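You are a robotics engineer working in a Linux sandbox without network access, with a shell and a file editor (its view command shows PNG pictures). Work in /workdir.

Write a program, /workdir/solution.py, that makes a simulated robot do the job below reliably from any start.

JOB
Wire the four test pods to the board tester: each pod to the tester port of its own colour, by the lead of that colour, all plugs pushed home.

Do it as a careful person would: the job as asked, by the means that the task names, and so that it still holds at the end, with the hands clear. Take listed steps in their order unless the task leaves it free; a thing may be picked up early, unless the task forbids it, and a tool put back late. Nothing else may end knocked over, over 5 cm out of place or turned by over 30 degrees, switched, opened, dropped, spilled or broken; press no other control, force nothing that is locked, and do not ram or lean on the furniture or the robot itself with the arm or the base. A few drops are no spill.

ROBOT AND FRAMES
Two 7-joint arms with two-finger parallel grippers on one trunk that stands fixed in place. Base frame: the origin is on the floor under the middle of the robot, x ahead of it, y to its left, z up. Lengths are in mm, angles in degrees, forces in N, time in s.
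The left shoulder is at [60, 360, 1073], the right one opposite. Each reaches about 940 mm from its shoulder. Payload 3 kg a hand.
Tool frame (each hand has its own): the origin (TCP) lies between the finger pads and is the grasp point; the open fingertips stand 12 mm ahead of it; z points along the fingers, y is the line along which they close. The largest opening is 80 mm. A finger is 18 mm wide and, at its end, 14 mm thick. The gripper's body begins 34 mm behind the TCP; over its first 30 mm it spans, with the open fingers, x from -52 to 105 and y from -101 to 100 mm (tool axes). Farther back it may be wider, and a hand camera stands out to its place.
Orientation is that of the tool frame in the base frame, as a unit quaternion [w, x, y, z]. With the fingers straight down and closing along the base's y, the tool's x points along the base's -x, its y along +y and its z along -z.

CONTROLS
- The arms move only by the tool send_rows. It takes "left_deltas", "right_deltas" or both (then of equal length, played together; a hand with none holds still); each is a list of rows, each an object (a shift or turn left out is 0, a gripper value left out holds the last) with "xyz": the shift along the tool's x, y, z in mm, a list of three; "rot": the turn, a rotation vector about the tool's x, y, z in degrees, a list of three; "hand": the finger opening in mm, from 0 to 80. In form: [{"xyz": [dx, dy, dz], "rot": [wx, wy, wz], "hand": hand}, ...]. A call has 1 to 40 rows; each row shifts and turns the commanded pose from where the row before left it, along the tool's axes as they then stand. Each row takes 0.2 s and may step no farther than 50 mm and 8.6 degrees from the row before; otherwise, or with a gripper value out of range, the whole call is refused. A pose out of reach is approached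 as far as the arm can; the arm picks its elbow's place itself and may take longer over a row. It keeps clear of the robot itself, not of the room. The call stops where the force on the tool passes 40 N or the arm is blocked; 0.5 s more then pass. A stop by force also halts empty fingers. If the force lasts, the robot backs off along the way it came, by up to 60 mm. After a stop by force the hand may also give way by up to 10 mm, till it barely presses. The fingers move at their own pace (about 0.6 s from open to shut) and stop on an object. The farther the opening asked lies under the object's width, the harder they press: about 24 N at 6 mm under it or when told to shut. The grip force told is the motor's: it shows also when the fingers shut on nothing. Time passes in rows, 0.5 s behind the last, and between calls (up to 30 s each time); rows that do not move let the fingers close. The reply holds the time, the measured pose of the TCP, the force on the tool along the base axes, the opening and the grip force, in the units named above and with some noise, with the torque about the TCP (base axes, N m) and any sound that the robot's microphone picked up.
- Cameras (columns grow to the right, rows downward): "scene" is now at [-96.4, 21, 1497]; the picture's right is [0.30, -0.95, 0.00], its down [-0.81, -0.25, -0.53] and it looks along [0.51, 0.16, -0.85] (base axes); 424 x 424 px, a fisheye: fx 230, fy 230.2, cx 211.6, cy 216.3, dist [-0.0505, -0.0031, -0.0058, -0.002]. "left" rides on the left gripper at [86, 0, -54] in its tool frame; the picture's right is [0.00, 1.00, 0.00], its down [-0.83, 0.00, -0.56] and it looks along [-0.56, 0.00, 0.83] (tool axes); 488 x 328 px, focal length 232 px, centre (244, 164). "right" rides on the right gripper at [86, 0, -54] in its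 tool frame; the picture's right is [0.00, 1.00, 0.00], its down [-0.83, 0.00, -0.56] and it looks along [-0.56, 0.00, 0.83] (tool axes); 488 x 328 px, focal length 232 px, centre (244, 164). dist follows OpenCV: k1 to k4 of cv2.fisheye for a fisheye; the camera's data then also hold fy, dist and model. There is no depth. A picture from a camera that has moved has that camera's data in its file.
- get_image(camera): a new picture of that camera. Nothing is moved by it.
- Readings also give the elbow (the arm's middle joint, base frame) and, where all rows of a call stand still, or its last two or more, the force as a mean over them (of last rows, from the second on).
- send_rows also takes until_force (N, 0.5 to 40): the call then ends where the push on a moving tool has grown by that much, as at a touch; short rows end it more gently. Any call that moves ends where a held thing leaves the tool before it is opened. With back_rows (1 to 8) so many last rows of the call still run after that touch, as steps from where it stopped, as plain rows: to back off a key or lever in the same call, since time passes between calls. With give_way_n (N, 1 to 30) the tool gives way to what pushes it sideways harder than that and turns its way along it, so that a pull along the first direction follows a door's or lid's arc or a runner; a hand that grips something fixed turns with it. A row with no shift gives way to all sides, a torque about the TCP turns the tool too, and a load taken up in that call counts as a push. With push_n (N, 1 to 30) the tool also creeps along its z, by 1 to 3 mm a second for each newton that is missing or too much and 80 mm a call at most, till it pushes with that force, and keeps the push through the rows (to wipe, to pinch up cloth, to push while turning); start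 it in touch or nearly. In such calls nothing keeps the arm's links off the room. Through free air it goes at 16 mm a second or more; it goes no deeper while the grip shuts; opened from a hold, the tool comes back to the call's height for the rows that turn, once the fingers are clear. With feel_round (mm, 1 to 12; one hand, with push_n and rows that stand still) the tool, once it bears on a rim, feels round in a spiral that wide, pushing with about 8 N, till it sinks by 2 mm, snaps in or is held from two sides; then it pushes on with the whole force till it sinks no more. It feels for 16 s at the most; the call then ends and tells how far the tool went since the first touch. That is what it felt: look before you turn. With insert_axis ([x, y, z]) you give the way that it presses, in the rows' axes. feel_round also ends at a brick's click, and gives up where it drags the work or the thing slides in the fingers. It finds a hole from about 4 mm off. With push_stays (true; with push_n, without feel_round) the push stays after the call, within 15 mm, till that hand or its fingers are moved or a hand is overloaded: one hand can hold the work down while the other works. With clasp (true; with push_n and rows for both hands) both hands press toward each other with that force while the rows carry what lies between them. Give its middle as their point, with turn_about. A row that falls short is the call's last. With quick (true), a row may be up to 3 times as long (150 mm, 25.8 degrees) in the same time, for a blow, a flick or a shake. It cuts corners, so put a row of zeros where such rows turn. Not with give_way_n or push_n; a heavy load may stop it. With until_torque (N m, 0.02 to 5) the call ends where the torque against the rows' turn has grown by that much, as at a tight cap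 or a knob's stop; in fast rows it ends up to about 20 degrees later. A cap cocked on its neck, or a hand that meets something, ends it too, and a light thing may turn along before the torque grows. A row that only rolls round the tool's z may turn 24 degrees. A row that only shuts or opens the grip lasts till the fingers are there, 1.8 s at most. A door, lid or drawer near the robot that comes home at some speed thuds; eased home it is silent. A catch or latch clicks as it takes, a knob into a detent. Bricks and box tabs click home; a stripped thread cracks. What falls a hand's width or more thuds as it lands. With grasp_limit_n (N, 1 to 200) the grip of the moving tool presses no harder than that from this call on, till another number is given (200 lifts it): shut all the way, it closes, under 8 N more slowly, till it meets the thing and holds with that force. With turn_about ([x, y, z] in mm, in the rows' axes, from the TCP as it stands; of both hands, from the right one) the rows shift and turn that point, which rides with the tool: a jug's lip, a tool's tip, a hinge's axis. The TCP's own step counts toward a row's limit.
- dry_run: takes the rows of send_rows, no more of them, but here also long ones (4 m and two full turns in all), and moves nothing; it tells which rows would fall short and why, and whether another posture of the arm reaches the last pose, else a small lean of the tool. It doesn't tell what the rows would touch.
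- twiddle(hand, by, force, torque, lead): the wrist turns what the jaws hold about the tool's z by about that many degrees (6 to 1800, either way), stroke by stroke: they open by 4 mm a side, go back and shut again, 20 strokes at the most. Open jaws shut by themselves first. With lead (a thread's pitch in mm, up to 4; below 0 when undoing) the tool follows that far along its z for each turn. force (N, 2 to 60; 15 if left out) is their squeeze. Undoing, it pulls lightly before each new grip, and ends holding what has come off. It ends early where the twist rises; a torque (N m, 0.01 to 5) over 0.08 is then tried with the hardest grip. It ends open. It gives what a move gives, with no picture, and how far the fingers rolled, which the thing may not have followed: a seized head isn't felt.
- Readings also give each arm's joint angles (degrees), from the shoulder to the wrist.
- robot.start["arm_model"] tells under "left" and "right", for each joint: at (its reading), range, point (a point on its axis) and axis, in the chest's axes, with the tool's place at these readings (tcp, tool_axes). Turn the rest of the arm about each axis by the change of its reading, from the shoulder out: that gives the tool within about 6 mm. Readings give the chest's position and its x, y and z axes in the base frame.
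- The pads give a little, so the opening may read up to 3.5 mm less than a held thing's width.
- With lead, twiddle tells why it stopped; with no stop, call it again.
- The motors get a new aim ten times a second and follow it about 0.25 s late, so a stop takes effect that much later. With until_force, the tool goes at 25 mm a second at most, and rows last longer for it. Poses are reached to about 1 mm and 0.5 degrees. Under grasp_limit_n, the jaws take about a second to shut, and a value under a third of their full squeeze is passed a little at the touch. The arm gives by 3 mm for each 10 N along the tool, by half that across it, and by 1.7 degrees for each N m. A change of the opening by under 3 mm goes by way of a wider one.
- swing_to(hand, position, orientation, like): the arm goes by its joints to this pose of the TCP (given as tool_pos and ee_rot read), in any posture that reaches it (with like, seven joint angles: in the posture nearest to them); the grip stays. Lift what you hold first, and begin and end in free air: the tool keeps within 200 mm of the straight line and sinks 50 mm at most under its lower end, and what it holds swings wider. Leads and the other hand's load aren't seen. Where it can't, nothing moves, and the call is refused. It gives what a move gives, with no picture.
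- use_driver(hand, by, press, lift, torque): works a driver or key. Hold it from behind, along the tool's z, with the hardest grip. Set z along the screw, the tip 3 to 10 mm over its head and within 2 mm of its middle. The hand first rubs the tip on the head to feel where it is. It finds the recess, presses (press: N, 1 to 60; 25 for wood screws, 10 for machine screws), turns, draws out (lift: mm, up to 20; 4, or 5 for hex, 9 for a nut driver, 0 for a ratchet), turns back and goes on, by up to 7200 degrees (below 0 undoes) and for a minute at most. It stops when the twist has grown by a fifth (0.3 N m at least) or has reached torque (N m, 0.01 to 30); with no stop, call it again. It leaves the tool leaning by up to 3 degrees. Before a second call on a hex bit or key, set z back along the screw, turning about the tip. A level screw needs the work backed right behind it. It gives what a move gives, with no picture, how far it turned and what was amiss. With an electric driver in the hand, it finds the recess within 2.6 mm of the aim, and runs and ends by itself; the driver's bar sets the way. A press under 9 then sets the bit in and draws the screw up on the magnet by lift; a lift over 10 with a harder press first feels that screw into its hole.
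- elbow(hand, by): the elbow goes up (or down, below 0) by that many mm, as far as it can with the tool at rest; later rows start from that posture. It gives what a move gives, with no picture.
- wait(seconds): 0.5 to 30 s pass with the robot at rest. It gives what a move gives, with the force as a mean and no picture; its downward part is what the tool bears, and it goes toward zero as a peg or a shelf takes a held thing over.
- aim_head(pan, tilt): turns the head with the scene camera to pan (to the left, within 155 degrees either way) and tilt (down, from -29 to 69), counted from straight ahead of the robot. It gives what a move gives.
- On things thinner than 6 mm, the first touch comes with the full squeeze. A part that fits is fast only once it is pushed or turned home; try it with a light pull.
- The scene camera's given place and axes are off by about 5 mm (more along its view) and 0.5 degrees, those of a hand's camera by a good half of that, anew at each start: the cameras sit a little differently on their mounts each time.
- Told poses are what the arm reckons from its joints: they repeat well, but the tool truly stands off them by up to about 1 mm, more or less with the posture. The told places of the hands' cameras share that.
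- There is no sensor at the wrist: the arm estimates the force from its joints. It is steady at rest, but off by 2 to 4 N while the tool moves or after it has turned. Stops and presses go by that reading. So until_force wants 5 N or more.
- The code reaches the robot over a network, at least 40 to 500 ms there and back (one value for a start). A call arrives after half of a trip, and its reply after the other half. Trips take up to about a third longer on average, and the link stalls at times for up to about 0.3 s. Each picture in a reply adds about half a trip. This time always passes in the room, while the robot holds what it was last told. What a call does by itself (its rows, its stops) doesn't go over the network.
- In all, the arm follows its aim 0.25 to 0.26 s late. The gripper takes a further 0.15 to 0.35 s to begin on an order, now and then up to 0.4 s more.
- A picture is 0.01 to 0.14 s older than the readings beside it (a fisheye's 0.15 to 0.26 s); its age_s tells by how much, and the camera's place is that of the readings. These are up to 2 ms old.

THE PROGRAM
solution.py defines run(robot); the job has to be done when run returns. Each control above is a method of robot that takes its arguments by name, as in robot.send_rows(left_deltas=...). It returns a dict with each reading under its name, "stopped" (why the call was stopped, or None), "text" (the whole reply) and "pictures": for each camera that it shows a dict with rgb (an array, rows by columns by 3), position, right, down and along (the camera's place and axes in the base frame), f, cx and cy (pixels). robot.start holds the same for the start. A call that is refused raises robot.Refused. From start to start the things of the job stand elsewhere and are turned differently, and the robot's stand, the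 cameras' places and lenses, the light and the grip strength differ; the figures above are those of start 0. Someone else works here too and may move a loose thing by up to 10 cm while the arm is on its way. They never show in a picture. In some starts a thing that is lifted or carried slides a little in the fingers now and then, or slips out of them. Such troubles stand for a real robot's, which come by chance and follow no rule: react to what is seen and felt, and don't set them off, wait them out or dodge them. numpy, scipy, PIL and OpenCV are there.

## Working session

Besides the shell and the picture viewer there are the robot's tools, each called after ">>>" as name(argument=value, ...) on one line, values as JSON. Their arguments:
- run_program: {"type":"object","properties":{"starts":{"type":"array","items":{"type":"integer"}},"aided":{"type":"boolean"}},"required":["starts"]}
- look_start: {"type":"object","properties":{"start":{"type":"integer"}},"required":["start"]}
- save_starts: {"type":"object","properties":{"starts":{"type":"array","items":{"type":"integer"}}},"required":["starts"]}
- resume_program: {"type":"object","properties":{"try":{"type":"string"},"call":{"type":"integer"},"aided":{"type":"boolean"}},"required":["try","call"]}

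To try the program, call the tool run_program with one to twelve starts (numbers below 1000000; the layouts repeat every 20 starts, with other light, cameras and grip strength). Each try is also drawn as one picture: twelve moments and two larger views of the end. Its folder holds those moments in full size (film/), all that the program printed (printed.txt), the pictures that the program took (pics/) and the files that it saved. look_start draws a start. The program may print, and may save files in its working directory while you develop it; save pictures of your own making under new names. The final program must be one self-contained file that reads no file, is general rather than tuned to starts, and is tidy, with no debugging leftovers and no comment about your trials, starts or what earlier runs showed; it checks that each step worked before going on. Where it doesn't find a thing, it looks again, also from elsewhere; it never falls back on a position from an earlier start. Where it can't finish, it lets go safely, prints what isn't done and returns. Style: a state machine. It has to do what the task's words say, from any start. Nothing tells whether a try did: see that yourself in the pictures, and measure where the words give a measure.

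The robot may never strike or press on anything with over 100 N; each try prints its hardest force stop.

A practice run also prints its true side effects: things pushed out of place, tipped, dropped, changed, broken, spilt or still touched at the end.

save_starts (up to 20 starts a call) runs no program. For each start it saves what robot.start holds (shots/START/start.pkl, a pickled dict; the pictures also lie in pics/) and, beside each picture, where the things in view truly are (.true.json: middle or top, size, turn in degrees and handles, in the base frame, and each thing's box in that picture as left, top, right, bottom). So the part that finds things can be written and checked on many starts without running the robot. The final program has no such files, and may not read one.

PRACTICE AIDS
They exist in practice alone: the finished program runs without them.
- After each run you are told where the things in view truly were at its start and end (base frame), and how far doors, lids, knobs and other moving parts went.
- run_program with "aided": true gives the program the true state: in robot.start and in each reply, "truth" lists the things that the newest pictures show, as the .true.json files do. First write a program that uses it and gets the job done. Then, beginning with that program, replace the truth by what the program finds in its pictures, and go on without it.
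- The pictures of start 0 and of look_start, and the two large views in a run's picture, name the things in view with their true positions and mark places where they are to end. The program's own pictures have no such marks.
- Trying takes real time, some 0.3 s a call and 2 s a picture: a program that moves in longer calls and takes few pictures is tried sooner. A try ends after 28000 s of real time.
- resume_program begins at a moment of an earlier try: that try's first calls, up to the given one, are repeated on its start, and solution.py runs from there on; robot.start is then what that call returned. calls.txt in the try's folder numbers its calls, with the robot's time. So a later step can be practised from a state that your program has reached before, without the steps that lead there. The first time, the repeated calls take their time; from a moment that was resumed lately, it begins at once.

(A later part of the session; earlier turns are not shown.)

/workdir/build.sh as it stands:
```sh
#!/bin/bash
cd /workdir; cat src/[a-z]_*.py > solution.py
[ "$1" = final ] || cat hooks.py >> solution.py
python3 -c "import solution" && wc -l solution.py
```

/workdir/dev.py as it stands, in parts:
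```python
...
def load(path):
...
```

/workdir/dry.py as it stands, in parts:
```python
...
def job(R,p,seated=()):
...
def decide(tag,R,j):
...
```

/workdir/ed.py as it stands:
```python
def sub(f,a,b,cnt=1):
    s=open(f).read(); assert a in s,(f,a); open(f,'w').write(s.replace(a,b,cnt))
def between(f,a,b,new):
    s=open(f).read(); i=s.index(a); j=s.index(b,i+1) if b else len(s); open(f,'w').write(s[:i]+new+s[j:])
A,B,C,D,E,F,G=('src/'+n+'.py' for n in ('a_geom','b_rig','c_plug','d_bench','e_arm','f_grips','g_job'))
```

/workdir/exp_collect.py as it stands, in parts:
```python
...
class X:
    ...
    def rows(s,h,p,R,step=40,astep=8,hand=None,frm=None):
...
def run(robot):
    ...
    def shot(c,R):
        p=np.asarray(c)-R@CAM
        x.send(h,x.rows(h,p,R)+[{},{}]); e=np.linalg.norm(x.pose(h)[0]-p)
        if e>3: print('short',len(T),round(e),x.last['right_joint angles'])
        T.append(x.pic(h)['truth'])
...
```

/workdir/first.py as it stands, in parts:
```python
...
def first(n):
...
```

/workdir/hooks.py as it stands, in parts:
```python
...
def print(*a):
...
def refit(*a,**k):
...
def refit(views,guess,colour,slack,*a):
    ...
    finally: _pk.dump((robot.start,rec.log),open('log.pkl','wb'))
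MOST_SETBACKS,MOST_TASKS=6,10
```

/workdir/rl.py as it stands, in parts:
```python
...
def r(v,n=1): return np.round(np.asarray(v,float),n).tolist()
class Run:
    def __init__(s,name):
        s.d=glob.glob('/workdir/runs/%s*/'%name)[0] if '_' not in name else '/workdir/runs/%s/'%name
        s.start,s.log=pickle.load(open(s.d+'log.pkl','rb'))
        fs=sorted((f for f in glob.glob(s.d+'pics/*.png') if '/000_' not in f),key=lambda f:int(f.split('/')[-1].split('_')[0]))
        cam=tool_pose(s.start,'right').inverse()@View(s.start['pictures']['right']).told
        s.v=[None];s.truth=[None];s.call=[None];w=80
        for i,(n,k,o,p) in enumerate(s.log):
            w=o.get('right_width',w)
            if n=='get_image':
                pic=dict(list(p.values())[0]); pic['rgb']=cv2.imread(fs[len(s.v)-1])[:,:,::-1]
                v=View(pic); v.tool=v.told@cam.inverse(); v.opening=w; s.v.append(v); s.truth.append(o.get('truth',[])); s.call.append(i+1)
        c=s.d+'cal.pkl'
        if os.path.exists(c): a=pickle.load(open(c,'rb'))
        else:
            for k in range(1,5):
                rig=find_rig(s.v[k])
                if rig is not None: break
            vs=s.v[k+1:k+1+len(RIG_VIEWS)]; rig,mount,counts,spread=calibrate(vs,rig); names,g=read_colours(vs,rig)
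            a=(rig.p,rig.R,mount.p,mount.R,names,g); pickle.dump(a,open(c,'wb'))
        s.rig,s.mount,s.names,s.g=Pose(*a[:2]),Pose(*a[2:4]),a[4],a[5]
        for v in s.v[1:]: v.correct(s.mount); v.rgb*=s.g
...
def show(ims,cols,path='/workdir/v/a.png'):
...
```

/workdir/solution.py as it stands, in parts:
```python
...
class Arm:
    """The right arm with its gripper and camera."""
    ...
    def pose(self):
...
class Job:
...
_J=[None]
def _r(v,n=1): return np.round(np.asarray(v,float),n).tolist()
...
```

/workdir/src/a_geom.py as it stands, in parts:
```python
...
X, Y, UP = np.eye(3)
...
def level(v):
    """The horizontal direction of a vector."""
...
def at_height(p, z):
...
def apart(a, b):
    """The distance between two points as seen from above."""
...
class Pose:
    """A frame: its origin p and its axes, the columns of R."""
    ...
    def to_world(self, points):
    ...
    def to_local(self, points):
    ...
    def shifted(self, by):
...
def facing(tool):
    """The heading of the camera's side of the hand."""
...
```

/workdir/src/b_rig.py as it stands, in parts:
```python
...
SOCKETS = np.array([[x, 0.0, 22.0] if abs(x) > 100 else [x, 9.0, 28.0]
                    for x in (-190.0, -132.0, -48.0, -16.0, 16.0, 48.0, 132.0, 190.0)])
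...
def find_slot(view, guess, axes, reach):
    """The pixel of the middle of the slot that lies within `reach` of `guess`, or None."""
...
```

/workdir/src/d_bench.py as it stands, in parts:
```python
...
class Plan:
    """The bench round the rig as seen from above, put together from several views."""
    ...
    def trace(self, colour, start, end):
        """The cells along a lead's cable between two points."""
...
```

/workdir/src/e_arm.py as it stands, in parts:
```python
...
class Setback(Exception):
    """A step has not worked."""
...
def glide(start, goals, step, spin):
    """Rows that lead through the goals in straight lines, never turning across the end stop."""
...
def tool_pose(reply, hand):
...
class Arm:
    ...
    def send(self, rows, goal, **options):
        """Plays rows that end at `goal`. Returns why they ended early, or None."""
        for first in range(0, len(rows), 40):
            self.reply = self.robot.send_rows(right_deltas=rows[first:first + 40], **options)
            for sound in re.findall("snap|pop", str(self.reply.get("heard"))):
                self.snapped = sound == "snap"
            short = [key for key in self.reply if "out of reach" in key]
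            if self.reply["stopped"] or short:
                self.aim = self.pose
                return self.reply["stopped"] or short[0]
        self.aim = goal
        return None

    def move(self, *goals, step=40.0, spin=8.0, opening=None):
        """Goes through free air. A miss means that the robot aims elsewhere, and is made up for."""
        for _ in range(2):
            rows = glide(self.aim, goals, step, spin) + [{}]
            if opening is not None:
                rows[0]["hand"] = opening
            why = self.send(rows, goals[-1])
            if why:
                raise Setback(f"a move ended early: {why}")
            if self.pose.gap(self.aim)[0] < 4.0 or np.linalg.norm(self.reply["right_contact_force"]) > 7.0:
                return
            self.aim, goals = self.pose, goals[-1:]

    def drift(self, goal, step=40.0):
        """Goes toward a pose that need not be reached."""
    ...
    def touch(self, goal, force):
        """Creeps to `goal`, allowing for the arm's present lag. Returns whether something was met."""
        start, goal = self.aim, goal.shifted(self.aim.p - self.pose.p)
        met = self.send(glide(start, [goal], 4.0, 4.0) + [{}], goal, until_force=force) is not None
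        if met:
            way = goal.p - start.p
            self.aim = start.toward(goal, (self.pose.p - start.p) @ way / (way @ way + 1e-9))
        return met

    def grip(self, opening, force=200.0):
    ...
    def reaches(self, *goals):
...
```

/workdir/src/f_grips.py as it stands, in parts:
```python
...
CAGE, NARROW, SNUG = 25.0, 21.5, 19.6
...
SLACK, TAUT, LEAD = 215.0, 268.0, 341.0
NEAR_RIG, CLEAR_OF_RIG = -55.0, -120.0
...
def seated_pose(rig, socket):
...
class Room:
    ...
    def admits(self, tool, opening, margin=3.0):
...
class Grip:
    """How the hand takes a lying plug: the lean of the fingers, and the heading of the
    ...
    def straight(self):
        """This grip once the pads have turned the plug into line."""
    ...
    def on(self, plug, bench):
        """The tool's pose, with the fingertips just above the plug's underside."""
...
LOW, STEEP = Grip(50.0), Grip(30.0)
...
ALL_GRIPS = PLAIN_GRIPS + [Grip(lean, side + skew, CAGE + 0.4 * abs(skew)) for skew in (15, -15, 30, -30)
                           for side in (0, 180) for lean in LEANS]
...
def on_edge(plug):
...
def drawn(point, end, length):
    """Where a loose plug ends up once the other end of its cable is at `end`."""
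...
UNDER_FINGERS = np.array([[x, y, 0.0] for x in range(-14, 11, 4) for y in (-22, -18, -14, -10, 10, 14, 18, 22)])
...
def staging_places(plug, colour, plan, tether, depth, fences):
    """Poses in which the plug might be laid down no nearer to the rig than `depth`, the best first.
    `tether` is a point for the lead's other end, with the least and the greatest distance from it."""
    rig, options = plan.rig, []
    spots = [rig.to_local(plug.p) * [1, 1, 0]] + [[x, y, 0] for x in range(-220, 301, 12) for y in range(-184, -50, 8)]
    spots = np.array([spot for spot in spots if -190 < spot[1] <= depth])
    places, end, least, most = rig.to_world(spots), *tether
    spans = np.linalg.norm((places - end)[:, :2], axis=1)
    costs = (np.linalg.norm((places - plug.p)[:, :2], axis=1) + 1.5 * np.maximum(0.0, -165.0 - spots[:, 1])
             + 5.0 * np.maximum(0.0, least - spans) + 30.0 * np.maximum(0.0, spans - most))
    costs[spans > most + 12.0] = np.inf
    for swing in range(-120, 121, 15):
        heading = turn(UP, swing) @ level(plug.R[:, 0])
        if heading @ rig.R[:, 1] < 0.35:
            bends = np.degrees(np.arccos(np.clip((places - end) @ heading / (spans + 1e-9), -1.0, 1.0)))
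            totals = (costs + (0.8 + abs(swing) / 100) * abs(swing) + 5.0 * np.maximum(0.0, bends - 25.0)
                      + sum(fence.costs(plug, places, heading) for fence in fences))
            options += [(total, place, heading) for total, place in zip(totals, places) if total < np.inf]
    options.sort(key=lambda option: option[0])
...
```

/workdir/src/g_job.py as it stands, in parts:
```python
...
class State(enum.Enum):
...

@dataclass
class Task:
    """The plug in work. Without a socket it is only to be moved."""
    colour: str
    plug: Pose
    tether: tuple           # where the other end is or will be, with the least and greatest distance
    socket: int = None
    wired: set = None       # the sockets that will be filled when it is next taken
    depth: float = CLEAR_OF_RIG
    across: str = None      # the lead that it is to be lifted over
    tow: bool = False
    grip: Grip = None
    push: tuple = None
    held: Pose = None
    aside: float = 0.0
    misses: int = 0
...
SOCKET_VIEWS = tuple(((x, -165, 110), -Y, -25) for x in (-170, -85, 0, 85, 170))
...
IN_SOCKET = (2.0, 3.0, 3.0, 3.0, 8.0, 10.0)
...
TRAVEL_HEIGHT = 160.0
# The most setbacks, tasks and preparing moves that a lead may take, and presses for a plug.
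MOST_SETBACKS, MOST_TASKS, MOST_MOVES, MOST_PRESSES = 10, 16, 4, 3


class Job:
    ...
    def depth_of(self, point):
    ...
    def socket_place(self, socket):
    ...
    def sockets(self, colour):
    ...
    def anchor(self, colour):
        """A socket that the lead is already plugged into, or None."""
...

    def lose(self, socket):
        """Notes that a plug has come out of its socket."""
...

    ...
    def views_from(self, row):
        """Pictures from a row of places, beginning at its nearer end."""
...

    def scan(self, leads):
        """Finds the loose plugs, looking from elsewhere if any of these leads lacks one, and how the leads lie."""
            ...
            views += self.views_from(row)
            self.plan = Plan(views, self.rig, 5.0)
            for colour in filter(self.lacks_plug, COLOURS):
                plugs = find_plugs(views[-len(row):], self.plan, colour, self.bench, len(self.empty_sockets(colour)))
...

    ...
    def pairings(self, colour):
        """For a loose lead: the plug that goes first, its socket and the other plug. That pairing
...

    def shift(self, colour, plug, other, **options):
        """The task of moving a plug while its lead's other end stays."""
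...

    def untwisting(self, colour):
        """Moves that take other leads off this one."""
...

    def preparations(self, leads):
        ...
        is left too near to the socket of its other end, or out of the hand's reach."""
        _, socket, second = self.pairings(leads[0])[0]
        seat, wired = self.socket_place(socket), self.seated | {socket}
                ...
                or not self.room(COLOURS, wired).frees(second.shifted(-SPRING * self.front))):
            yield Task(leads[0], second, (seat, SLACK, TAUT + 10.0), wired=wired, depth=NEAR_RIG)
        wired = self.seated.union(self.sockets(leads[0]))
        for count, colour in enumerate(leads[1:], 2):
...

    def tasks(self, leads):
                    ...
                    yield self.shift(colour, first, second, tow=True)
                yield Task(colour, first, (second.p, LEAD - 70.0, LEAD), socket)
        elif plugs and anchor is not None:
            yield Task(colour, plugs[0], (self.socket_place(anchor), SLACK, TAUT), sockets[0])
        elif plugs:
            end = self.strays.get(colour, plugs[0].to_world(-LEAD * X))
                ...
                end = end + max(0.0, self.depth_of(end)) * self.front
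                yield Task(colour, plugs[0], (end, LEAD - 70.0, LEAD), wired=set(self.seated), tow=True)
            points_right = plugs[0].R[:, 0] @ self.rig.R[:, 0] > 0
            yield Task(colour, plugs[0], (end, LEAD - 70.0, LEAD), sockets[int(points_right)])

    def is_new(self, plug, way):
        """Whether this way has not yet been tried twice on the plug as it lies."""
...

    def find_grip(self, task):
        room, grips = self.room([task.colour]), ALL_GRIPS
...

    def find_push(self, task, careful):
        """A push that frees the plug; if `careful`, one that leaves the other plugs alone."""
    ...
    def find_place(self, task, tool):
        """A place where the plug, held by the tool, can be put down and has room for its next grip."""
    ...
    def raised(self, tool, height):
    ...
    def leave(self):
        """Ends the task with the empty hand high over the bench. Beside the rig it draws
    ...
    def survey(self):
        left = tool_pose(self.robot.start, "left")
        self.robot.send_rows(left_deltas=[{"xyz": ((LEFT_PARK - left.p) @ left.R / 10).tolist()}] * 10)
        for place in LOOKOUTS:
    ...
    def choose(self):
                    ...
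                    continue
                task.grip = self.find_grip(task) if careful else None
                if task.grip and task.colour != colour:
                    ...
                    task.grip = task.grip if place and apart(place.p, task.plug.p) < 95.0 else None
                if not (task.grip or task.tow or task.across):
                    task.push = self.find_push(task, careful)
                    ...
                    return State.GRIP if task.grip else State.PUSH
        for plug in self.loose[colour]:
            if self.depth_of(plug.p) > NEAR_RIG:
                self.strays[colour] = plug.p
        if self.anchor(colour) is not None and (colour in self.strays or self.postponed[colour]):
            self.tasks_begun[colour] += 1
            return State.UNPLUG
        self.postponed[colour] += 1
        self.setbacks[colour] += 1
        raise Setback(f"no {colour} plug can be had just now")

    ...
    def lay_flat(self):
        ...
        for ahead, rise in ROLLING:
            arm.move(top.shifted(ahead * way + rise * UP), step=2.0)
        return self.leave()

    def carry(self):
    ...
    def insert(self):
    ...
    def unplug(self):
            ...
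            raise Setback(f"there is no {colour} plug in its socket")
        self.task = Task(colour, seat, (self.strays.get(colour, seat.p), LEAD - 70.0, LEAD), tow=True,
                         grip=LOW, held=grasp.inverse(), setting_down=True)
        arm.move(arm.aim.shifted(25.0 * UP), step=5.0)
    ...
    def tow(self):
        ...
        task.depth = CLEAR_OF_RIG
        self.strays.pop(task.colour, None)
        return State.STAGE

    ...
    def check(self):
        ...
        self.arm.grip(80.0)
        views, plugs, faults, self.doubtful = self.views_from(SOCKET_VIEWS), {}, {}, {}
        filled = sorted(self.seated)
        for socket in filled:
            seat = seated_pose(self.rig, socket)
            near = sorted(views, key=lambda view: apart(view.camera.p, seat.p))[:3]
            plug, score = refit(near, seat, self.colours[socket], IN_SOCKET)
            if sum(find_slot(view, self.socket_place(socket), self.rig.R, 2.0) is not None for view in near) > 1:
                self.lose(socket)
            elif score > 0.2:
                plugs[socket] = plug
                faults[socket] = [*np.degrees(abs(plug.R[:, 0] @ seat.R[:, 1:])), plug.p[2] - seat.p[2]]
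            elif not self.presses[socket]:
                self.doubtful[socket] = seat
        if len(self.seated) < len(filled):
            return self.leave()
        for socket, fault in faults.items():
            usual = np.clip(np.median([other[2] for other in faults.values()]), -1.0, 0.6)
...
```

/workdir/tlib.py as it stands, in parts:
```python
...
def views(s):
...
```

View /workdir/v/a.png

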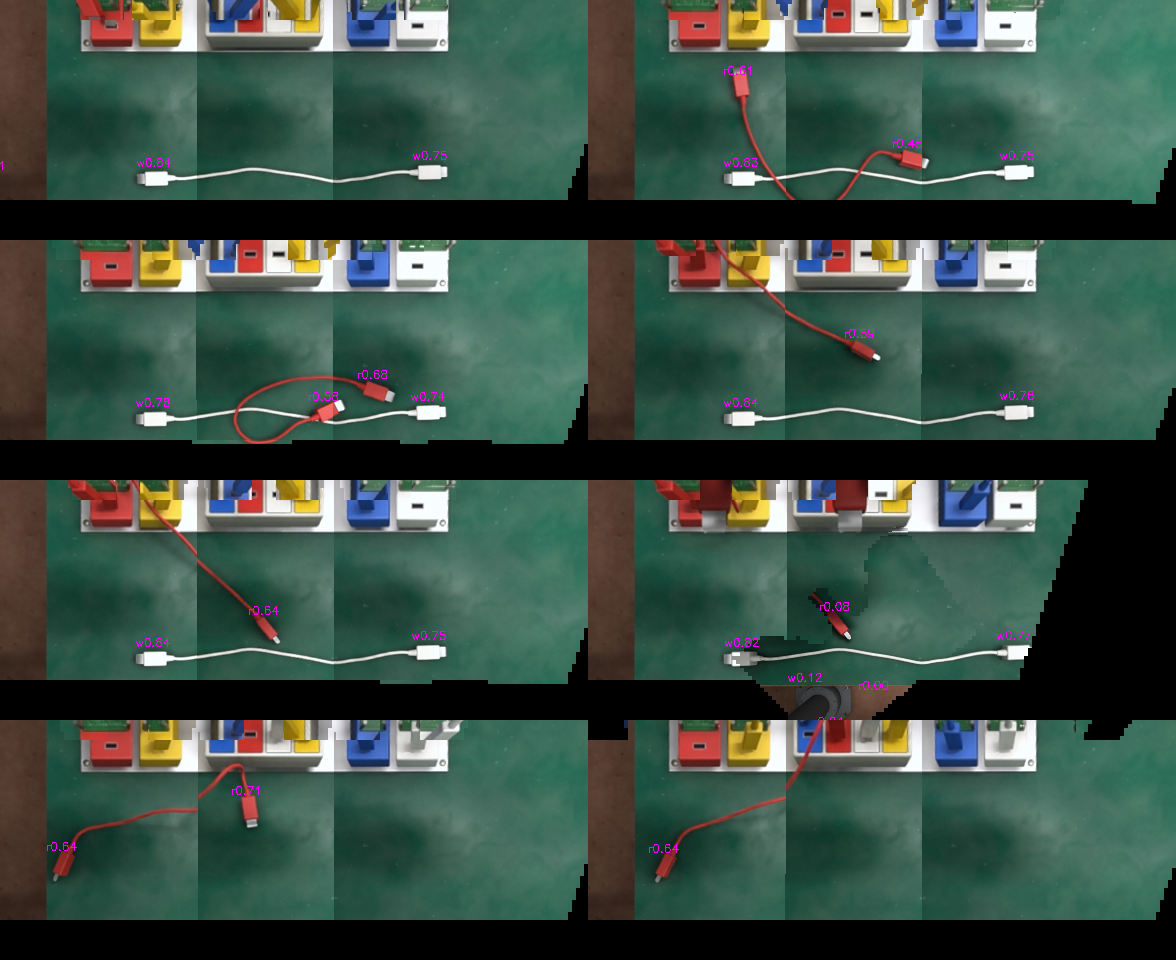

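```bash
cd /workdir && cat > t1.py <<'E'
from rl import *
R=Run('048_start258')
for i in list(range(364,385)):
    n,k,o,p=R.log[i-1]
    if n=='send_rows':
        P=tool_pose(o,'right'); h=R.rig.R.T@facing(P)
        print(i,len(k['right_deltas']),r(R.rig.to_local(P.p),0),'hd',r(np.degrees(np.arctan2(h[0],-h[1])),0),'F',r(np.array(o['right_contact_force'])@R.rig.R,0),o['right_width'],o.get('heard',''),(o['stopped'] or '')[:40],r(o['right_joint angles'],0))
print([(i+1,x[2]['heard']) for i,x in enumerate(R.log) if x[2].get('heard')])
ims=[]
for k in (91,92,93,95,128,129):
    im=R.v[k].rgb.clip(0,255).astype(np.uint8).copy()
    cv2.putText(im,str(k),(5,20),0,.7,(255,0,255),2); ims.append(im)
show(ims,3)
E
python t1.py; sed -n '/^CHOOSE>GRIP #469/,/^CHOOSE>UNPLUG #517/p' runs/048_start258/trace.txt | cut -c1-140 | sed 's/, /,/g; s/\.0\b//g'
```

```text
364 2 [-17.0, -134.0, 19.0] hd 39.0 F [-0.0, -1.0, -0.0] 25.2   [22.0, 61.0, 38.0, 78.0, -48.0, 84.0, -12.0]
365 2 [-17.0, -134.0, 44.0] hd 39.0 F [-0.0, -1.0, -2.0] 25.2   [21.0, 58.0, 39.0, 79.0, -47.0, 86.0, -12.0]
367 2 [-17.0, -134.0, 44.0] hd 39.0 F [-0.0, -1.0, -2.0] 12.2   [21.0, 58.0, 39.0, 79.0, -47.0, 86.0, -12.0]
368 2 [-22.0, -138.0, 39.0] hd 39.0 F [-1.0, -0.0, -2.0] 12.2   [22.0, 58.0, 39.0, 80.0, -47.0, 85.0, -12.0]
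369 6 [-22.0, -138.0, 32.0] hd 39.0 F [-0.0, -2.0, 4.0] 12.0   [21.0, 60.0, 40.0, 80.0, -49.0, 85.0, -11.0]
370 5 [-18.0, -134.0, 32.0] hd 39.0 F [-0.0, -1.0, 4.0] 12.2   [21.0, 60.0, 40.0, 79.0, -49.0, 86.0, -12.0]
371 5 [-12.0, -130.0, 30.0] hd 39.0 F [1.0, -0.0, 2.0] 12.5   [21.0, 61.0, 39.0, 77.0, -49.0, 86.0, -12.0]
372 7 [-4.0, -124.0, 23.0] hd 39.0 F [-0.0, 0.0, -0.0] 16.0   [22.0, 62.0, 38.0, 75.0, -49.0, 86.0, -14.0]
373 3 [-2.0, -122.0, 23.0] hd 39.0 F [-1.0, -0.0, -1.0] 16.0   [22.0, 62.0, 38.0, 74.0, -49.0, 86.0, -14.0]
374 6 [-2.0, -121.0, 32.0] hd 39.0 F [-1.0, -1.0, -1.0] 16.0   [22.0, 61.0, 38.0, 75.0, -49.0, 86.0, -14.0]
375 3 [-2.0, -121.0, 45.0] hd 39.0 F [-0.0, -1.0, -2.0] 16.0   [22.0, 60.0, 39.0, 75.0, -48.0, 87.0, -15.0]
376 4 [-2.0, -177.0, 45.0] hd 39.0 F [0.0, -0.0, 0.0] 16.0   [15.0, 52.0, 41.0, 93.0, -47.0, 81.0, -10.0]
377 5 [-2.0, -177.0, 140.0] hd 39.0 F [-0.0, -1.0, -0.0] 16.0   [12.0, 43.0, 46.0, 93.0, -43.0, 88.0, -13.0]
378 9 [-169.0, -78.0, 166.0] hd -0.0 F [-1.0, -1.0, -2.0] 16.0   [29.0, 55.0, 44.0, 68.0, -30.0, 84.0, 25.0]
380 7 [1.0, -78.0, 167.0] hd -0.0 F [-1.0, -1.0, -2.0] 16.0   [14.0, 51.0, 43.0, 73.0, -31.0, 83.0, 13.0]
382 7 [171.0, -78.0, 167.0] hd -0.0 F [-1.0, -1.0, -1.0] 16.0 pop  [8.0, 55.0, 38.0, 62.0, -32.0, 86.0, -2.0]
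384 5 [251.0, -113.0, 116.0] hd -0.0 F [-1.0, -0.0, -1.0] 16.0   [1.0, 57.0, 37.0, 67.0, -35.0, 80.0, -7.0]
[(62, 'snap'), (91, 'snap'), (131, 'snap'), (160, 'snap'), (189, 'snap'), (262, 'pop'), (318, 'snap'), (382, 'pop'), (413, 'snap'), (442, 'snap'), (488, 'pop, snap'), (521, 'pop'), (581, 'snap'), (629, 'snap')]
CHOOSE>GRIP #469 p120 t792 red 3 [-25.6,-141.8,5.2] [-6,-1,-2] (30,0) 
   loose {'red': [[-26,-142]]} []
   watch p121 [0.77] [-25.7,-141.3,7.2] [-6,-1,-1] 
   #473 ['until_force'] at [-26,-139.3,19.9] off [0.3,-0.2,0.7] F [0,-0,-0] w 24.8  
GRIP>STAGE #474 p121 t801 
   #477 ['until_force'] at [6.3,-150.5,20.3] off [-0,0.2,1.8] F [1,-1,4] w 16  
STAGE>TILT #477 p121 t806 red 3 [8,-152,5.5] [54,0,0] (30,0) 
TILT>CARRY #480 p121 t812 
   held p122 [0.52] tcp in plug [-6.5,0.2,12] lean 49.5 w 16 
   held p123 [0.64] tcp in plug [-6.5,0.2,12.8] lean 49.3 w 16 
   aside 0.46
CARRY>INSERT #484 p123 t820 
   held p124 [0.66] tcp in plug [-6.5,0.3,13.2] lean 49.6 w 16 
   #487 ['until_force'] at [-15.9,-3.4,55.2] off [0.1,0.5,1] F [-0,1,3] w 16  
   #488 ['push_n','feel_round','insert_axis'] at [-15.3,-3.5,47.4] off  F [-1,1,3] w 16 pop,snap stopped in row 2 (right hand
INSERT>RELEASE #488 p124 t827 
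RELEASE>CHOOSE #491 p124 t832 
CHOOSE>CHECK #491 p124 t832 
   seat red -190 score 0.03 up -0 off [0.8,-0.5] tilt [-0.8,-0.4] []
a red plug has come out
   seat yellow -132 score 0.46 up -0.5 off [0.4,-0.3] tilt [-1.7,-2.1] []
   seat blue -48 score 0.04 up 0.2 off [-0.2,-0.3] tilt [0.5,6.7] []
a blue plug has come out
   seat red -16 score 0.45 up -1 off [0.3,-0.4] tilt [-0.3,-0.5] []
   seat white 16 score 0.44 up 0.4 off [2.5,0.5] tilt [-7.2,1.5] []
   seat yellow 48 score 0.46 up -0.8 off [0.5,-0.9] tilt [-0.7,-0.8] []
   seat blue 132 score 0.47 up -0.7 off [0.6,-1] tilt [0.3,-1.8] []
   seat white 190 score 0.52 up -0.5 off [0.4,-1] tilt [0.4,1.6] []
CHECK>CHOOSE #503 p129 t846 
CHOOSE>UNPLUG #517 p136 t863 
```

View /workdir/v/a.png

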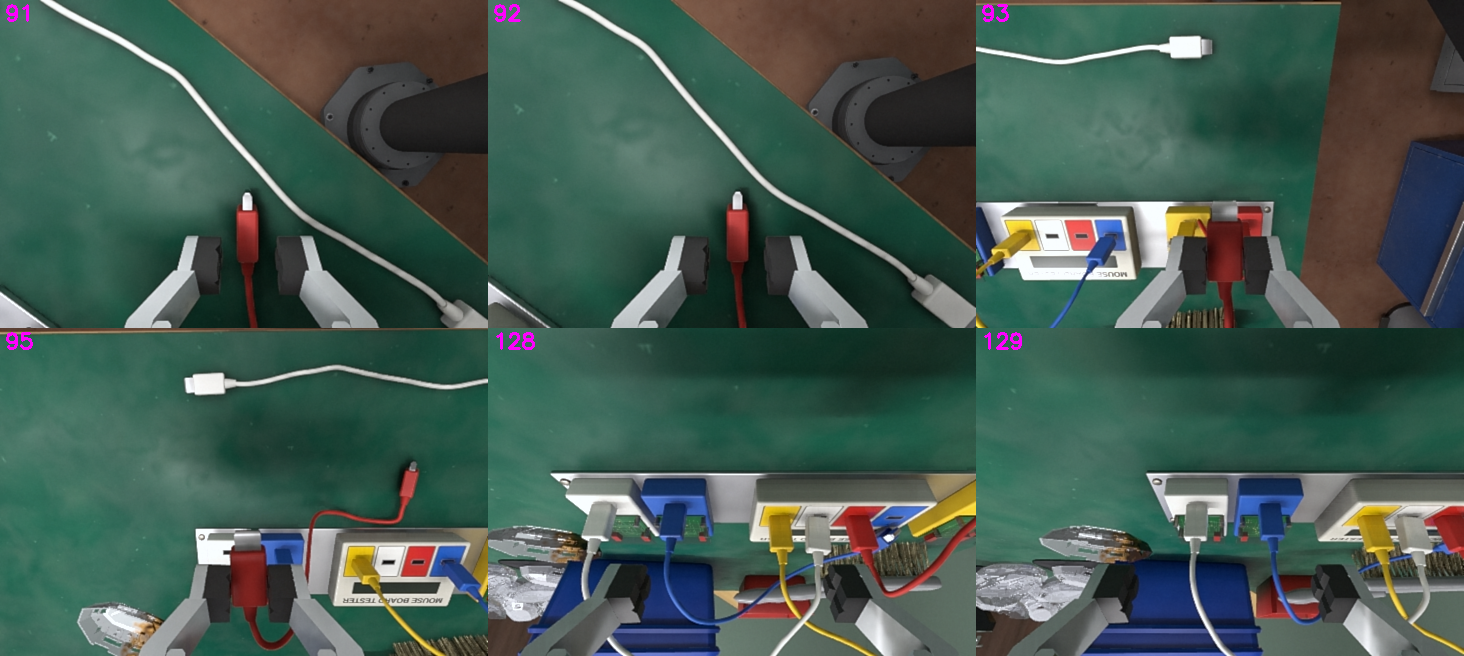

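```bash
cd /workdir && sed -n '/def find_place/,/def pressing_lean/p' src/g_job.py; grep -n "tether" src/*.py | cut -c1-170; cat dry.py mkexp.py
```

```text
    def find_place(self, task, tool):
        """A place where the plug, held by the tool, can be put down and has room for its next grip."""
        grip = task.grip.straight()
        here = lying(at_height(tool.p, self.bench), turn(UP, grip.skew) @ facing(tool))
        room, later = self.room([task.colour]), self.room([task.colour], task.wired)
        fences = [Fence(route, colour == task.across, colour == self.lead) for colour, route in self.routes.items()
                  if self.lead != task.colour != colour and not task.setting_down]
        for place in staging_places(here, task.colour, self.plan, task.tether, task.depth, fences):
            goal, sprung = grip.on(place, self.bench), place.shifted(-SPRING * self.front)
            if abs(swivel(goal) - swivel(tool)) > 130.0 or room.clearance(Box(place, BODY).skin(6.0)) < 8.0:
                continue
            then = [(STEEP, place), (STEEP, sprung)] if task.socket is None else [(LOW, place)]
            then = [next_grip.on(plug, self.bench) for next_grip, plug in then]
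            path = [tool.toward(goal, share).shifted(22.0 * UP) for share in (0.2, 0.4, 0.7) if not task.setting_down]
            if (all(later.admits(pose, CAGE, 4.0) for pose in then) and room.admits(goal, CAGE)
                    and all(room.admits(pose, PLUG_WIDTH, 0.0) for pose in path)
                    and self.arm.reaches(goal.shifted(22.0 * UP), goal, then[0])):
                return place
        return None

    def pressing_lean(self, point):
src/f_grips.py:153:def staging_places(plug, colour, plan, tether, depth, fences):
src/f_grips.py:155:    `tether` is a point for the lead's other end, with the least and the greatest distance from it."""
src/f_grips.py:159:    places, end, least, most = rig.to_world(spots), *tether
src/g_job.py:30:    tether: tuple           # where the other end is or will be, with the least and greatest distance
src/g_job.py:278:        least = 0.0 if task.wired is None else task.tether[1] - 20.0
src/g_job.py:280:            place = drawn(plug.p + way, task.tether[0], task.tether[2] + 10.0)
src/g_job.py:283:            if (self.depth_of(place) > -175.0 and apart(place, task.tether[0]) > least
src/g_job.py:297:        for place in staging_places(here, task.colour, self.plan, task.tether, task.depth, fences):
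src/g_job.py:538:        stray, lifted = task.tether[0], self.raised(arm.aim, 130.0)
src/g_job.py:544:        task.tether, task.setting_down = (drawn(stray, arm.aim.p, LEAD - 25.0), *task.tether[1:]), True
# offline: first decisions of CHOOSE on recorded scans
from first import *
class Fake:
    Refused=KeyError
    def __init__(s,R): s.start=R.start; s.start['pictures']['right']['rgb']=np.zeros((328,488,3))
    def dry_run(s,**k): return {}
def job(R,p,seated=()):
    j=Job(Fake(R)); j.rig,j.colours=R.rig,R.names; j.seated=set(seated); j.views_from=lambda row:R.v[p-2:p+1]; j.arm.aim=R.v[p].tool
    return j
def decide(tag,R,j):
    t0=time.time(); st=j.choose(); t=j.task; xy=lambda P:str(r(R.rig.to_local(P.p)[:2],0)).replace('.0','').replace(' ','')
    s=f"{tag} {[x.upper[0]+'>'+x.lower[0] for x in j.crossings]} {''.join(c[0] for c in j.sequence([c for c in COLOURS if j.empty_sockets(c)]))} {st.name} {t.colour} {t.socket} {xy(t.plug)} {(t.grip.lean,t.grip.skew) if t.grip else ''} {'prep' if t.wired is not None else ''} {t.across or ''} {'tow' if t.tow else ''}"
    if t.grip:
        P=j.find_place(t,t.grip.on(t.plug,j.bench)); s+=' -> '+(xy(P) if P else 'NONE')
    else: s+=f' push {r((t.push[1].p-t.push[0].p)@R.rig.R,0)}'
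    print(s,f'{time.time()-t0:.0f}s',flush=True)
if __name__=='__main__':
    for k in map(int,sys.argv[1:]):
        R,p=first(NAMES[k]); decide(k,R,job(R,p))
import sys,glob,numpy as np
from rl import *
R=Run(sys.argv[1]); A=lambda v:f'np.array({np.asarray(v).tolist()})'
cam=tool_pose(R.start,'right').inverse()@View(R.start['pictures']['right']).told
src=''.join(open(f).read() for f in sorted(glob.glob('src/[a-z]_*.py')))+open('hooks.py').read()
src+=f'''
def _job(robot):
    if 'right' not in robot.start['pictures']:
        robot.start=dict(robot.start,pictures=robot.get_image(camera='right')['pictures'])
    if 'right_tool_pos' not in robot.start:
        robot.start=dict(robot.send_rows(right_deltas=[{{}}]),pictures=robot.start['pictures'])
    j=Job(robot); _J[0]=j
    j.rig=Pose({A(R.rig.p)},{A(R.rig.R)}); j.colours={R.names!r}
    j.arm.mount=Pose({A(R.mount.p)},{A(R.mount.R)}); j.arm.gains={A(R.g)}.astype(np.float32); j.arm.camera=Pose({A(cam.p)},{A(cam.R)})
    return j
def _seated(j,look=True):
    if look: j.arm.look()
    o={{}}
    for x in j.robot.truth:
        if 'plug' in x['name']:
            q=j.rig.to_local(x['centre']); d=np.linalg.norm(SOCKETS[:,:2]-q[:2],axis=1)
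            if d.min()<8: o[int(d.argmin())]=f"{{_r(q-SOCKETS[d.argmin()]-[0,0,14.5])}}/{{x['tilt']}}"
    return ' '.join(f'{{k}}:{{o[k]}}' for k in sorted(o))
'''+open(sys.argv[2]).read()+'\n_run=exp\n'
open('solution.py','w').write(src)
```

```bash
cd /workdir && cat > t2.py <<'E'
from rl import *
import re
from collections import Counter
full,empty=Counter(),Counter()
for d in sorted(glob.glob('runs/04[78]_*')):
    name=d.split('/')[1]
    if name[-3:] in ('205','258'): continue
    R=Run(name); seated=set(); cur=None
    for line in open(d+'/trace.txt'):
        if line.startswith('UNPLUG'): break
        m=re.match(r'CHOOSE>(GRIP|PUSH) #\d+ p(\d+) t\d+ \w+ (\w+)',line)
        if m:
            cur=m[3]; p=int(m[2]); vs=R.v[p-2:p+1]
            if abs(R.rig.to_local(vs[0].camera.p)[2]-240)>8: continue
            for s in range(8):
                k=sum(find_slot(v,R.rig.to_world(SOCKETS[s]),R.rig.R,2.0) is not None for v in vs)
                (full if s in seated else empty)[s,k]+=1
        if line.startswith('RELEASE'): seated.add(int(cur))
print('seated',sorted(full.items())); print('empty',sorted(empty.items()))
E
time python t2.py
```

```text
seated [((0, 0), 39), ((1, 0), 120), ((2, 0), 161), ((3, 0), 57), ((4, 0), 19), ((5, 0), 118), ((6, 0), 145), ((7, 0), 3)]
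empty [((0, 1), 10), ((0, 2), 171), ((1, 1), 9), ((1, 2), 91), ((2, 2), 54), ((2, 3), 5), ((3, 1), 1), ((3, 2), 43), ((3, 3), 119), ((4, 2), 38), ((4, 3), 163), ((5, 1), 3), ((5, 2), 92), ((5, 3), 7), ((6, 1), 17), ((6, 2), 58), ((7, 1), 14), ((7, 2), 203)]
real	0m53.428s
user	0m52.547s
sys	0m0.460s
```

```bash
cd /workdir && cat > e2.py <<'E'
from ed import *
# ---- arm: a slip ends a touch as a setback
sub(E,'''        met = self.send(glide(start, [goal], 4.0, 4.0) + [{}], goal, until_force=force) is not None
        if met:
''','''        why = self.send(glide(start, [goal], 4.0, 4.0) + [{}], goal, until_force=force)
        if why and "left the tool" in why:
            raise Setback("the plug has slipped out of the fingers")
        if why:
''')
sub(E,'''(way @ way + 1e-9))
        return met
''','''(way @ way + 1e-9))
        return why is not None
''')
# ---- tether
sub(F,'''@dataclass
class Fence:''','''@dataclass
class Tether:
    """Where a lead's other end is or will be, the least and the greatest distance
    of a plug from there, and the side that this plug belongs on, if any."""
    end: np.ndarray
    least: float
    most: float
    side: np.ndarray = field(default_factory=lambda: np.zeros(3))

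    def astray(self, places):
        return (places - self.end) @ self.side < 0


@dataclass
class Fence:''')
between(F,'''    """Poses in which the plug might be laid down''','''    rig, options = plan.rig, []''','''    """Poses in which the plug might be laid down no nearer to the rig than `depth`, the best first."""
''')
between(F,'''    places, end, least, most = rig.to_world(spots), *tether''','''    for swing in range''','''    places, end = rig.to_world(spots), tether.end
    spans = np.linalg.norm((places - end)[:, :2], axis=1)
    costs = (np.linalg.norm((places - plug.p)[:, :2], axis=1) + 1.5 * np.maximum(0.0, -165.0 - spots[:, 1])
             + 5.0 * np.maximum(0.0, tether.least - spans) + 30.0 * np.maximum(0.0, spans - tether.most)
             + 1000.0 * tether.astray(places))
    costs[spans > tether.most + 12.0] = np.inf
''')
sub(G,"    tether: tuple           # where the other end is or will be, with the least and greatest distance\n","    tether: Tether\n")
sub(G,'''    def lose(self, socket):''','''    def side_of(self, place, other):
        """The direction along the row in which a place lies from another."""
        return self.rig.R[:, 0] * np.sign((place - other) @ self.rig.R[:, 0])

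    def lose(self, socket):''')
sub(G,'''    def scan(self, leads):''','''    def note_losses(self, views):
        """Takes a plug for gone where two views show the slot of its socket. Returns whether any is."""
        empty = [socket for socket in sorted(self.seated)
                 if sum(find_slot(view, self.socket_place(socket), self.rig.R, 2.0) is not None for view in views) > 1]
        for socket in empty:
            self.lose(socket)
        return bool(empty)

    def scan(self, leads):''')
sub(G,'''            self.plan = Plan(views, self.rig, 5.0)
''','''            self.note_losses(views[-len(row):])
            self.plan = Plan(views, self.rig, 5.0)
''')
between(G,'''        views, plugs, faults, self.doubtful = self.views_from(SOCKET_VIEWS)''','''        for socket, fault in faults.items():''','''        views, plugs, faults, self.doubtful = self.views_from(SOCKET_VIEWS), {}, {}, {}
        if self.note_losses(views):
            return self.leave()
        for socket in sorted(self.seated):
            seat = seated_pose(self.rig, socket)
            near = sorted(views, key=lambda view: apart(view.camera.p, seat.p))[:3]
            plug, score = refit(near, seat, self.colours[socket], IN_SOCKET)
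            if score > 0.2:
                plugs[socket] = plug
                faults[socket] = [*np.degrees(abs(plug.R[:, 0] @ seat.R[:, 1:])), plug.p[2] - seat.p[2]]
            elif not self.presses[socket]:
                self.doubtful[socket] = seat
''')
between(G,'''    def shift(self, colour''','''    def untwisting''','''    def trailing(self, plug, end):
        """The tether of a plug whose lead's other end lies loose."""
        return Tether(end, LEAD - 70.0, LEAD, self.side_of(plug.p, end))

    def shift(self, colour, plug, other, **options):
        """The task of moving a plug while its lead's other end stays."""
        tether = replace(self.trailing(plug, other.p), least=LEAD - 60.0)
        return Task(colour, plug, tether, wired=set(self.seated), depth=NEAR_RIG, **options)

''')
sub(G,"        _, socket, second = self.pairings(leads[0])[0]","        first, socket, second = self.pairings(leads[0])[0]")
sub(G,'''            yield Task(leads[0], second, (seat, SLACK, TAUT + 10.0), wired=wired, depth=NEAR_RIG)
''','''            tether = Tether(seat, SLACK, TAUT + 10.0, self.side_of(second.p, first.p))
            yield Task(leads[0], second, tether, wired=wired, depth=NEAR_RIG)
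''')
sub(G,"yield Task(colour, first, (second.p, LEAD - 70.0, LEAD), socket)","yield Task(colour, first, self.trailing(first, second.p), socket)")
sub(G,'''            yield Task(colour, plugs[0], (self.socket_place(anchor), SLACK, TAUT), sockets[0])
''','''            seat = self.socket_place(anchor)
            tether = Tether(seat, SLACK, TAUT, self.side_of(self.socket_place(sockets[0]), seat))
            if self.rolls[colour] < MOST_ROLLS or not on_edge(plugs[0]):
                yield Task(colour, plugs[0], tether, sockets[0])
''')
sub(G,"yield Task(colour, plugs[0], (end, LEAD - 70.0, LEAD), wired=set(self.seated), tow=True)","yield Task(colour, plugs[0], self.trailing(plugs[0], end), wired=set(self.seated), tow=True)")
sub(G,"yield Task(colour, plugs[0], (end, LEAD - 70.0, LEAD), sockets[int(points_right)])","yield Task(colour, plugs[0], self.trailing(plugs[0], end), sockets[int(points_right)])")
sub(G,'''# The most setbacks, tasks and preparing moves that a lead may take, and presses for a plug.
MOST_SETBACKS, MOST_TASKS, MOST_MOVES, MOST_PRESSES = 10, 16, 4, 3
''','''# The most setbacks, tasks and preparing moves that a lead may take, and rolls and presses for a plug.
MOST_SETBACKS, MOST_TASKS, MOST_MOVES, MOST_ROLLS, MOST_PRESSES = 12, 24, 5, 4, 3
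''')
between(G,'''    def find_grip(self, task):''','''    def find_push''','''    def find_grip(self, task, careful):
        """A grip that has room; if `careful`, one with which the plug gets to a good place."""
        room, grips, barred = self.room([task.colour]), ALL_GRIPS, set()
        if task.socket is not None and not on_edge(task.plug):
            grips = [STEEP, Grip(STEEP.lean, opening=NARROW)] + grips
            clutter = self.plan.clutter(task.colour, task.plug.to_world(UNDER_FINGERS))
            if self.anchor(task.colour) is None and clutter < 0.02:
                grips.insert(0, LOW)
        for grip in grips:
            tool = grip.on(task.plug, self.bench)
            if (grip.straight().skew not in barred and self.is_new(task.plug, grip)
                    and room.admits(tool, grip.opening) and self.arm.reaches(tool.shifted(45.0 * UP), tool)):
                if not careful or task.tow or grip == LOW or self.leads_on(task, grip):
                    return grip
                barred.add(grip.straight().skew)
        return None

    def leads_on(self, task, grip):
        """Whether the plug can be put down on its own side with this grip, and nearby if it is not yet due."""
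        trial = replace(task, grip=grip, socket=task.socket if grip == STEEP and not on_edge(task.plug) else None)
        place = self.find_place(trial, grip.on(task.plug, self.bench))
        return (place is not None and not task.tether.astray(place.p)
                and (task.colour == self.lead or apart(place.p, task.plug.p) < 95.0))

''')
sub(G,"least = 0.0 if task.wired is None else task.tether[1] - 20.0","least = 0.0 if task.wired is None else task.tether.least - 20.0")
sub(G,"drawn(plug.p + way, task.tether[0], task.tether[2] + 10.0)","drawn(plug.p + way, task.tether.end, task.tether.most + 10.0)")
sub(G,"apart(place, task.tether[0]) > least","apart(place, task.tether.end) > least")
between(G,'''                task.grip = self.find_grip(task) if careful else None''','''                if not (task.grip or task.tow''','''                task.grip = self.find_grip(task, careful)
''')
between(G,'''        for plug in self.loose[colour]:
            if self.depth_of(plug.p) > NEAR_RIG:''','''        self.postponed[colour] += 1''','''        for plug in self.loose[colour]:
            if self.depth_of(plug.p) > NEAR_RIG:
                self.strays[colour] = plug.p
        if self.anchor(colour) is not None and (colour in self.strays or self.postponed[colour]):
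            self.strays.update((colour, plug.p) for plug in self.loose[colour])
            self.tasks_begun[colour] += 1
            self.rolls[colour] = self.moves[colour] = 0
            return State.UNPLUG
''')
sub(G,'''            arm.move(top.shifted(ahead * way + rise * UP), step=2.0)
''','''            arm.move(top.shifted(ahead * way + rise * UP), step=2.0)
        arm.grip(CAGE)
''')
sub(G,'''        self.task = Task(colour, seat, (self.strays.get(colour, seat.p), LEAD - 70.0, LEAD), tow=True,
''','''        self.task = Task(colour, seat, self.trailing(seat, self.strays.get(colour, seat.p)), tow=True,
''')
between(G,'''        stray, lifted = task.tether[0]''','''        self.strays.pop(task.colour, None)
        return State.STAGE''','''        stray, lifted = task.tether.end, self.raised(arm.aim, 130.0)
        arm.move(lifted)
        if self.depth_of(stray) > NEAR_RIG:
            way = level(self.front + 0.6 * level(lifted.p - stray))
            arm.drift(Pose(at_height(stray + (LEAD + 45.0) * way, lifted.p[2]), lifted.R), step=20.0)
        if arm.opening < 2.0:
            raise Setback(f"the {task.colour} plug has slipped")
        task.tether = Tether(drawn(stray, arm.aim.p, LEAD - 45.0), LEAD - 25.0, LEAD)
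        task.depth, task.setting_down = CLEAR_OF_RIG, True
''')
E
python e2.py && sed -i 's/^MOST_SETBACKS,MOST_TASKS=6,10/MOST_SETBACKS,MOST_TASKS=8,16/' hooks.py && ./build.sh && cat > t4.py <<'E'
from dry import *
for name,p,seated in (('048_start250',39,(2,6)),('048_start258',74,(1,2,5,6)),('047_start205',112,(0,2,3,4,6,7))):
    R=Run(name); decide(name,R,job(R,p,seated))
E
python t4.py; python dry.py $(seq 0 9) > d1.txt & python dry.py $(seq 10 19) > d2.txt; wait; cat d1.txt d2.txt
```

```text
1690 solution.py
048_start250 ['y>r', 'y>w'] yrw GRIP yellow None [-7,-136] (30, 180) prep   -> [-148,-80] 3s
048_start258 ['r>w', 'r>w'] rw GRIP red None [-140,-64] (30, 0) prep   -> [-172,-144] 2s
047_start205 [] y GRIP yellow None [-71,-85] (30, 0) prep   -> [-124,-128] 2s
0 ['y>b'] ybrw GRIP yellow None [-81,-70] (30, 0) prep   -> [-124,-128] 3s
1 ['w>r'] byrw GRIP blue None [112,-57] (30, 0) prep   -> [188,-112] 3s
2 ['r>w'] bywr GRIP blue 2 [-184,-50] (30.0, 0.0)    -> [-124,-152] 4s
3 ['y>b', 'b>y'] byrw GRIP blue None [117,-61] (30, 0) prep yellow  -> [104,-128] 3s
4 [] byrw GRIP blue None [121,-62] (30, 0) prep   -> [140,-112] 3s
5 ['y>b', 'b>y'] byrw GRIP blue None [139,-69] (30, 0) prep yellow  -> [116,-104] 4s
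6 [] byrw GRIP blue None [108,-52] (30, 0) prep   -> [152,-64] 4s
7 ['r>b', 'y>r'] ybrw PUSH red None [-62,-63]  prep   push [-17.0, -41.0, 0.0] 6s
8 [] byrw GRIP blue None [129,-44] (15, 0) prep   -> [152,-104] 3s
9 ['y>r', 'w>r', 'w>y'] bwry GRIP blue 2 [-195,-83] (30.0, 0.0)    -> [-172,-160] 2s
10 ['b>y'] byrw GRIP blue None [106,-74] (30, 0) prep   -> [164,-64] 3s
11 [] byrw GRIP blue 2 [-201,-66] (30.0, 0.0)    -> [-172,-184] 4s
12 [] ybrw GRIP yellow None [-70,-52] (30, 0) prep   -> [-160,-64] 3s
13 [] byrw GRIP blue None [138,-46] (15, 0) prep   -> [188,-88] 3s
14 ['w>r'] byrw GRIP blue 2 [-137,-61] (30.0, 0.0)    -> [-100,-160] 3s
15 ['r>w'] bywr GRIP blue None [-122,-45] (15, 0) prep   -> [-112,-112] 3s
16 ['r>w'] bywr GRIP blue None [160,-55] (30, -30) prep   -> [128,-120] 3s
17 [] byrw GRIP blue None [149,-50] (30, 0) prep   -> [140,-64] 3s
18 [] byrw GRIP blue None [119,-43] (15, 0) prep   -> [116,-152] 3s
19 [] byrw GRIP blue None [163,-48] (30, 0) prep   -> [152,-64] 3s
```

```bash
cd /workdir && cat > t3.py <<'E'
from rl import *
from collections import defaultdict
runs=defaultdict(list)
for d in sorted(glob.glob('runs/0[234]*_*')):
    try: st,log=pickle.load(open(d+'/log.pkl','rb'))
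    except Exception: continue
    if len(log)<150: continue
    s=int(d.split('start')[1]); out=[]; t0=0
    for i,x in enumerate(log):
        o=x[2]
        if x[0]=='send_rows' and any(r_.get('hand')==0.0 for r_ in x[1].get('right_deltas',[])): t0=o['time_s']
        if 'left the tool' in (o.get('stopped') or ''): out.append('%.0fs z%.0f'%(o['time_s']-t0,o['right_tool_pos'][2]-760))
    runs[s%20].append(f"{s}{out if out else ''}".replace("'",''))
for k in sorted(runs): print(k,' '.join(runs[k]))
E
python t3.py
```

```text
0 100 120 200 220
1 121 241
2 2 2 122 242
3 3 123 203 243
4 4[6s z102] 124 244
5 105[3s z89] 105 205 245
6 126 246
7 107 107 127 207 247
8 108 208
9 109 209
10 10 10 110 210 230 250[2s z130]
11 111 211
12 112 212
13 13 13 213
14 114 214
15 115 215[2s z88]
16 116 216 256
17 137 257[2s z88]
18 118 218 258[3s z28, 13s z46, 34s z76]
19 119 139[6s z104] 259
```

```bash
cd /workdir && cat build.sh && cat > slip.py <<'E'

# ======================= dev: injected slips (aided practice only)
_send0=Arm.send; _left=[2]; _rng=[None]
def _slipping(s,rows,goal,**k):
    j=_J[0]; t=j.task if j else None
    if _rng[0] is None: _rng[0]=np.random.default_rng(int(abs(s.robot.start['pictures']['right']['rgb'].astype(int).sum()))%100000)
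    if t is not None and t.held is not None and 9<s.opening<19.5 and goal is not None and _left[0] and 'grasp_limit_n' not in k and j.rig.to_local(goal.p)[2]>25 and len(rows)>2 and j.rig.to_local(goal.p)[1]>-200 and _STATE[0] in('CARRY','INSERT','STAGE','TOW'):
        if _rng[0].random()<0.075:
            _left[0]-=1; n=int(_rng[0].integers(1,len(rows)))
            _send0(s,rows[:n]+[{}],goal); _send0(s,[{'hand':22.0},{},{},{}],goal); _send0(s,[{'hand':0.0},{},{}],goal); s.aim=s.pose
            print('injected slip in',_STATE[0],'at',_r(j.rig.to_local(s.pose.p),0),'w',s.opening)
            return 'the held thing left the tool'
    return _send0(s,rows,goal,**k)
Arm.send=_slipping
_STATE=['']; _st1=Job.step
def _st2(s,state):
    _STATE[0]=state.name; return _st1(s,state)
Job.step=_st2
E
./build.sh && cat slip.py >> solution.py && python -m py_compile solution.py
```

```text
#!/bin/bash
cd /workdir; cat src/[a-z]_*.py > solution.py
[ "$1" = final ] || cat hooks.py >> solution.py
python3 -c "import solution" && wc -l solution.py
1690 solution.py
```

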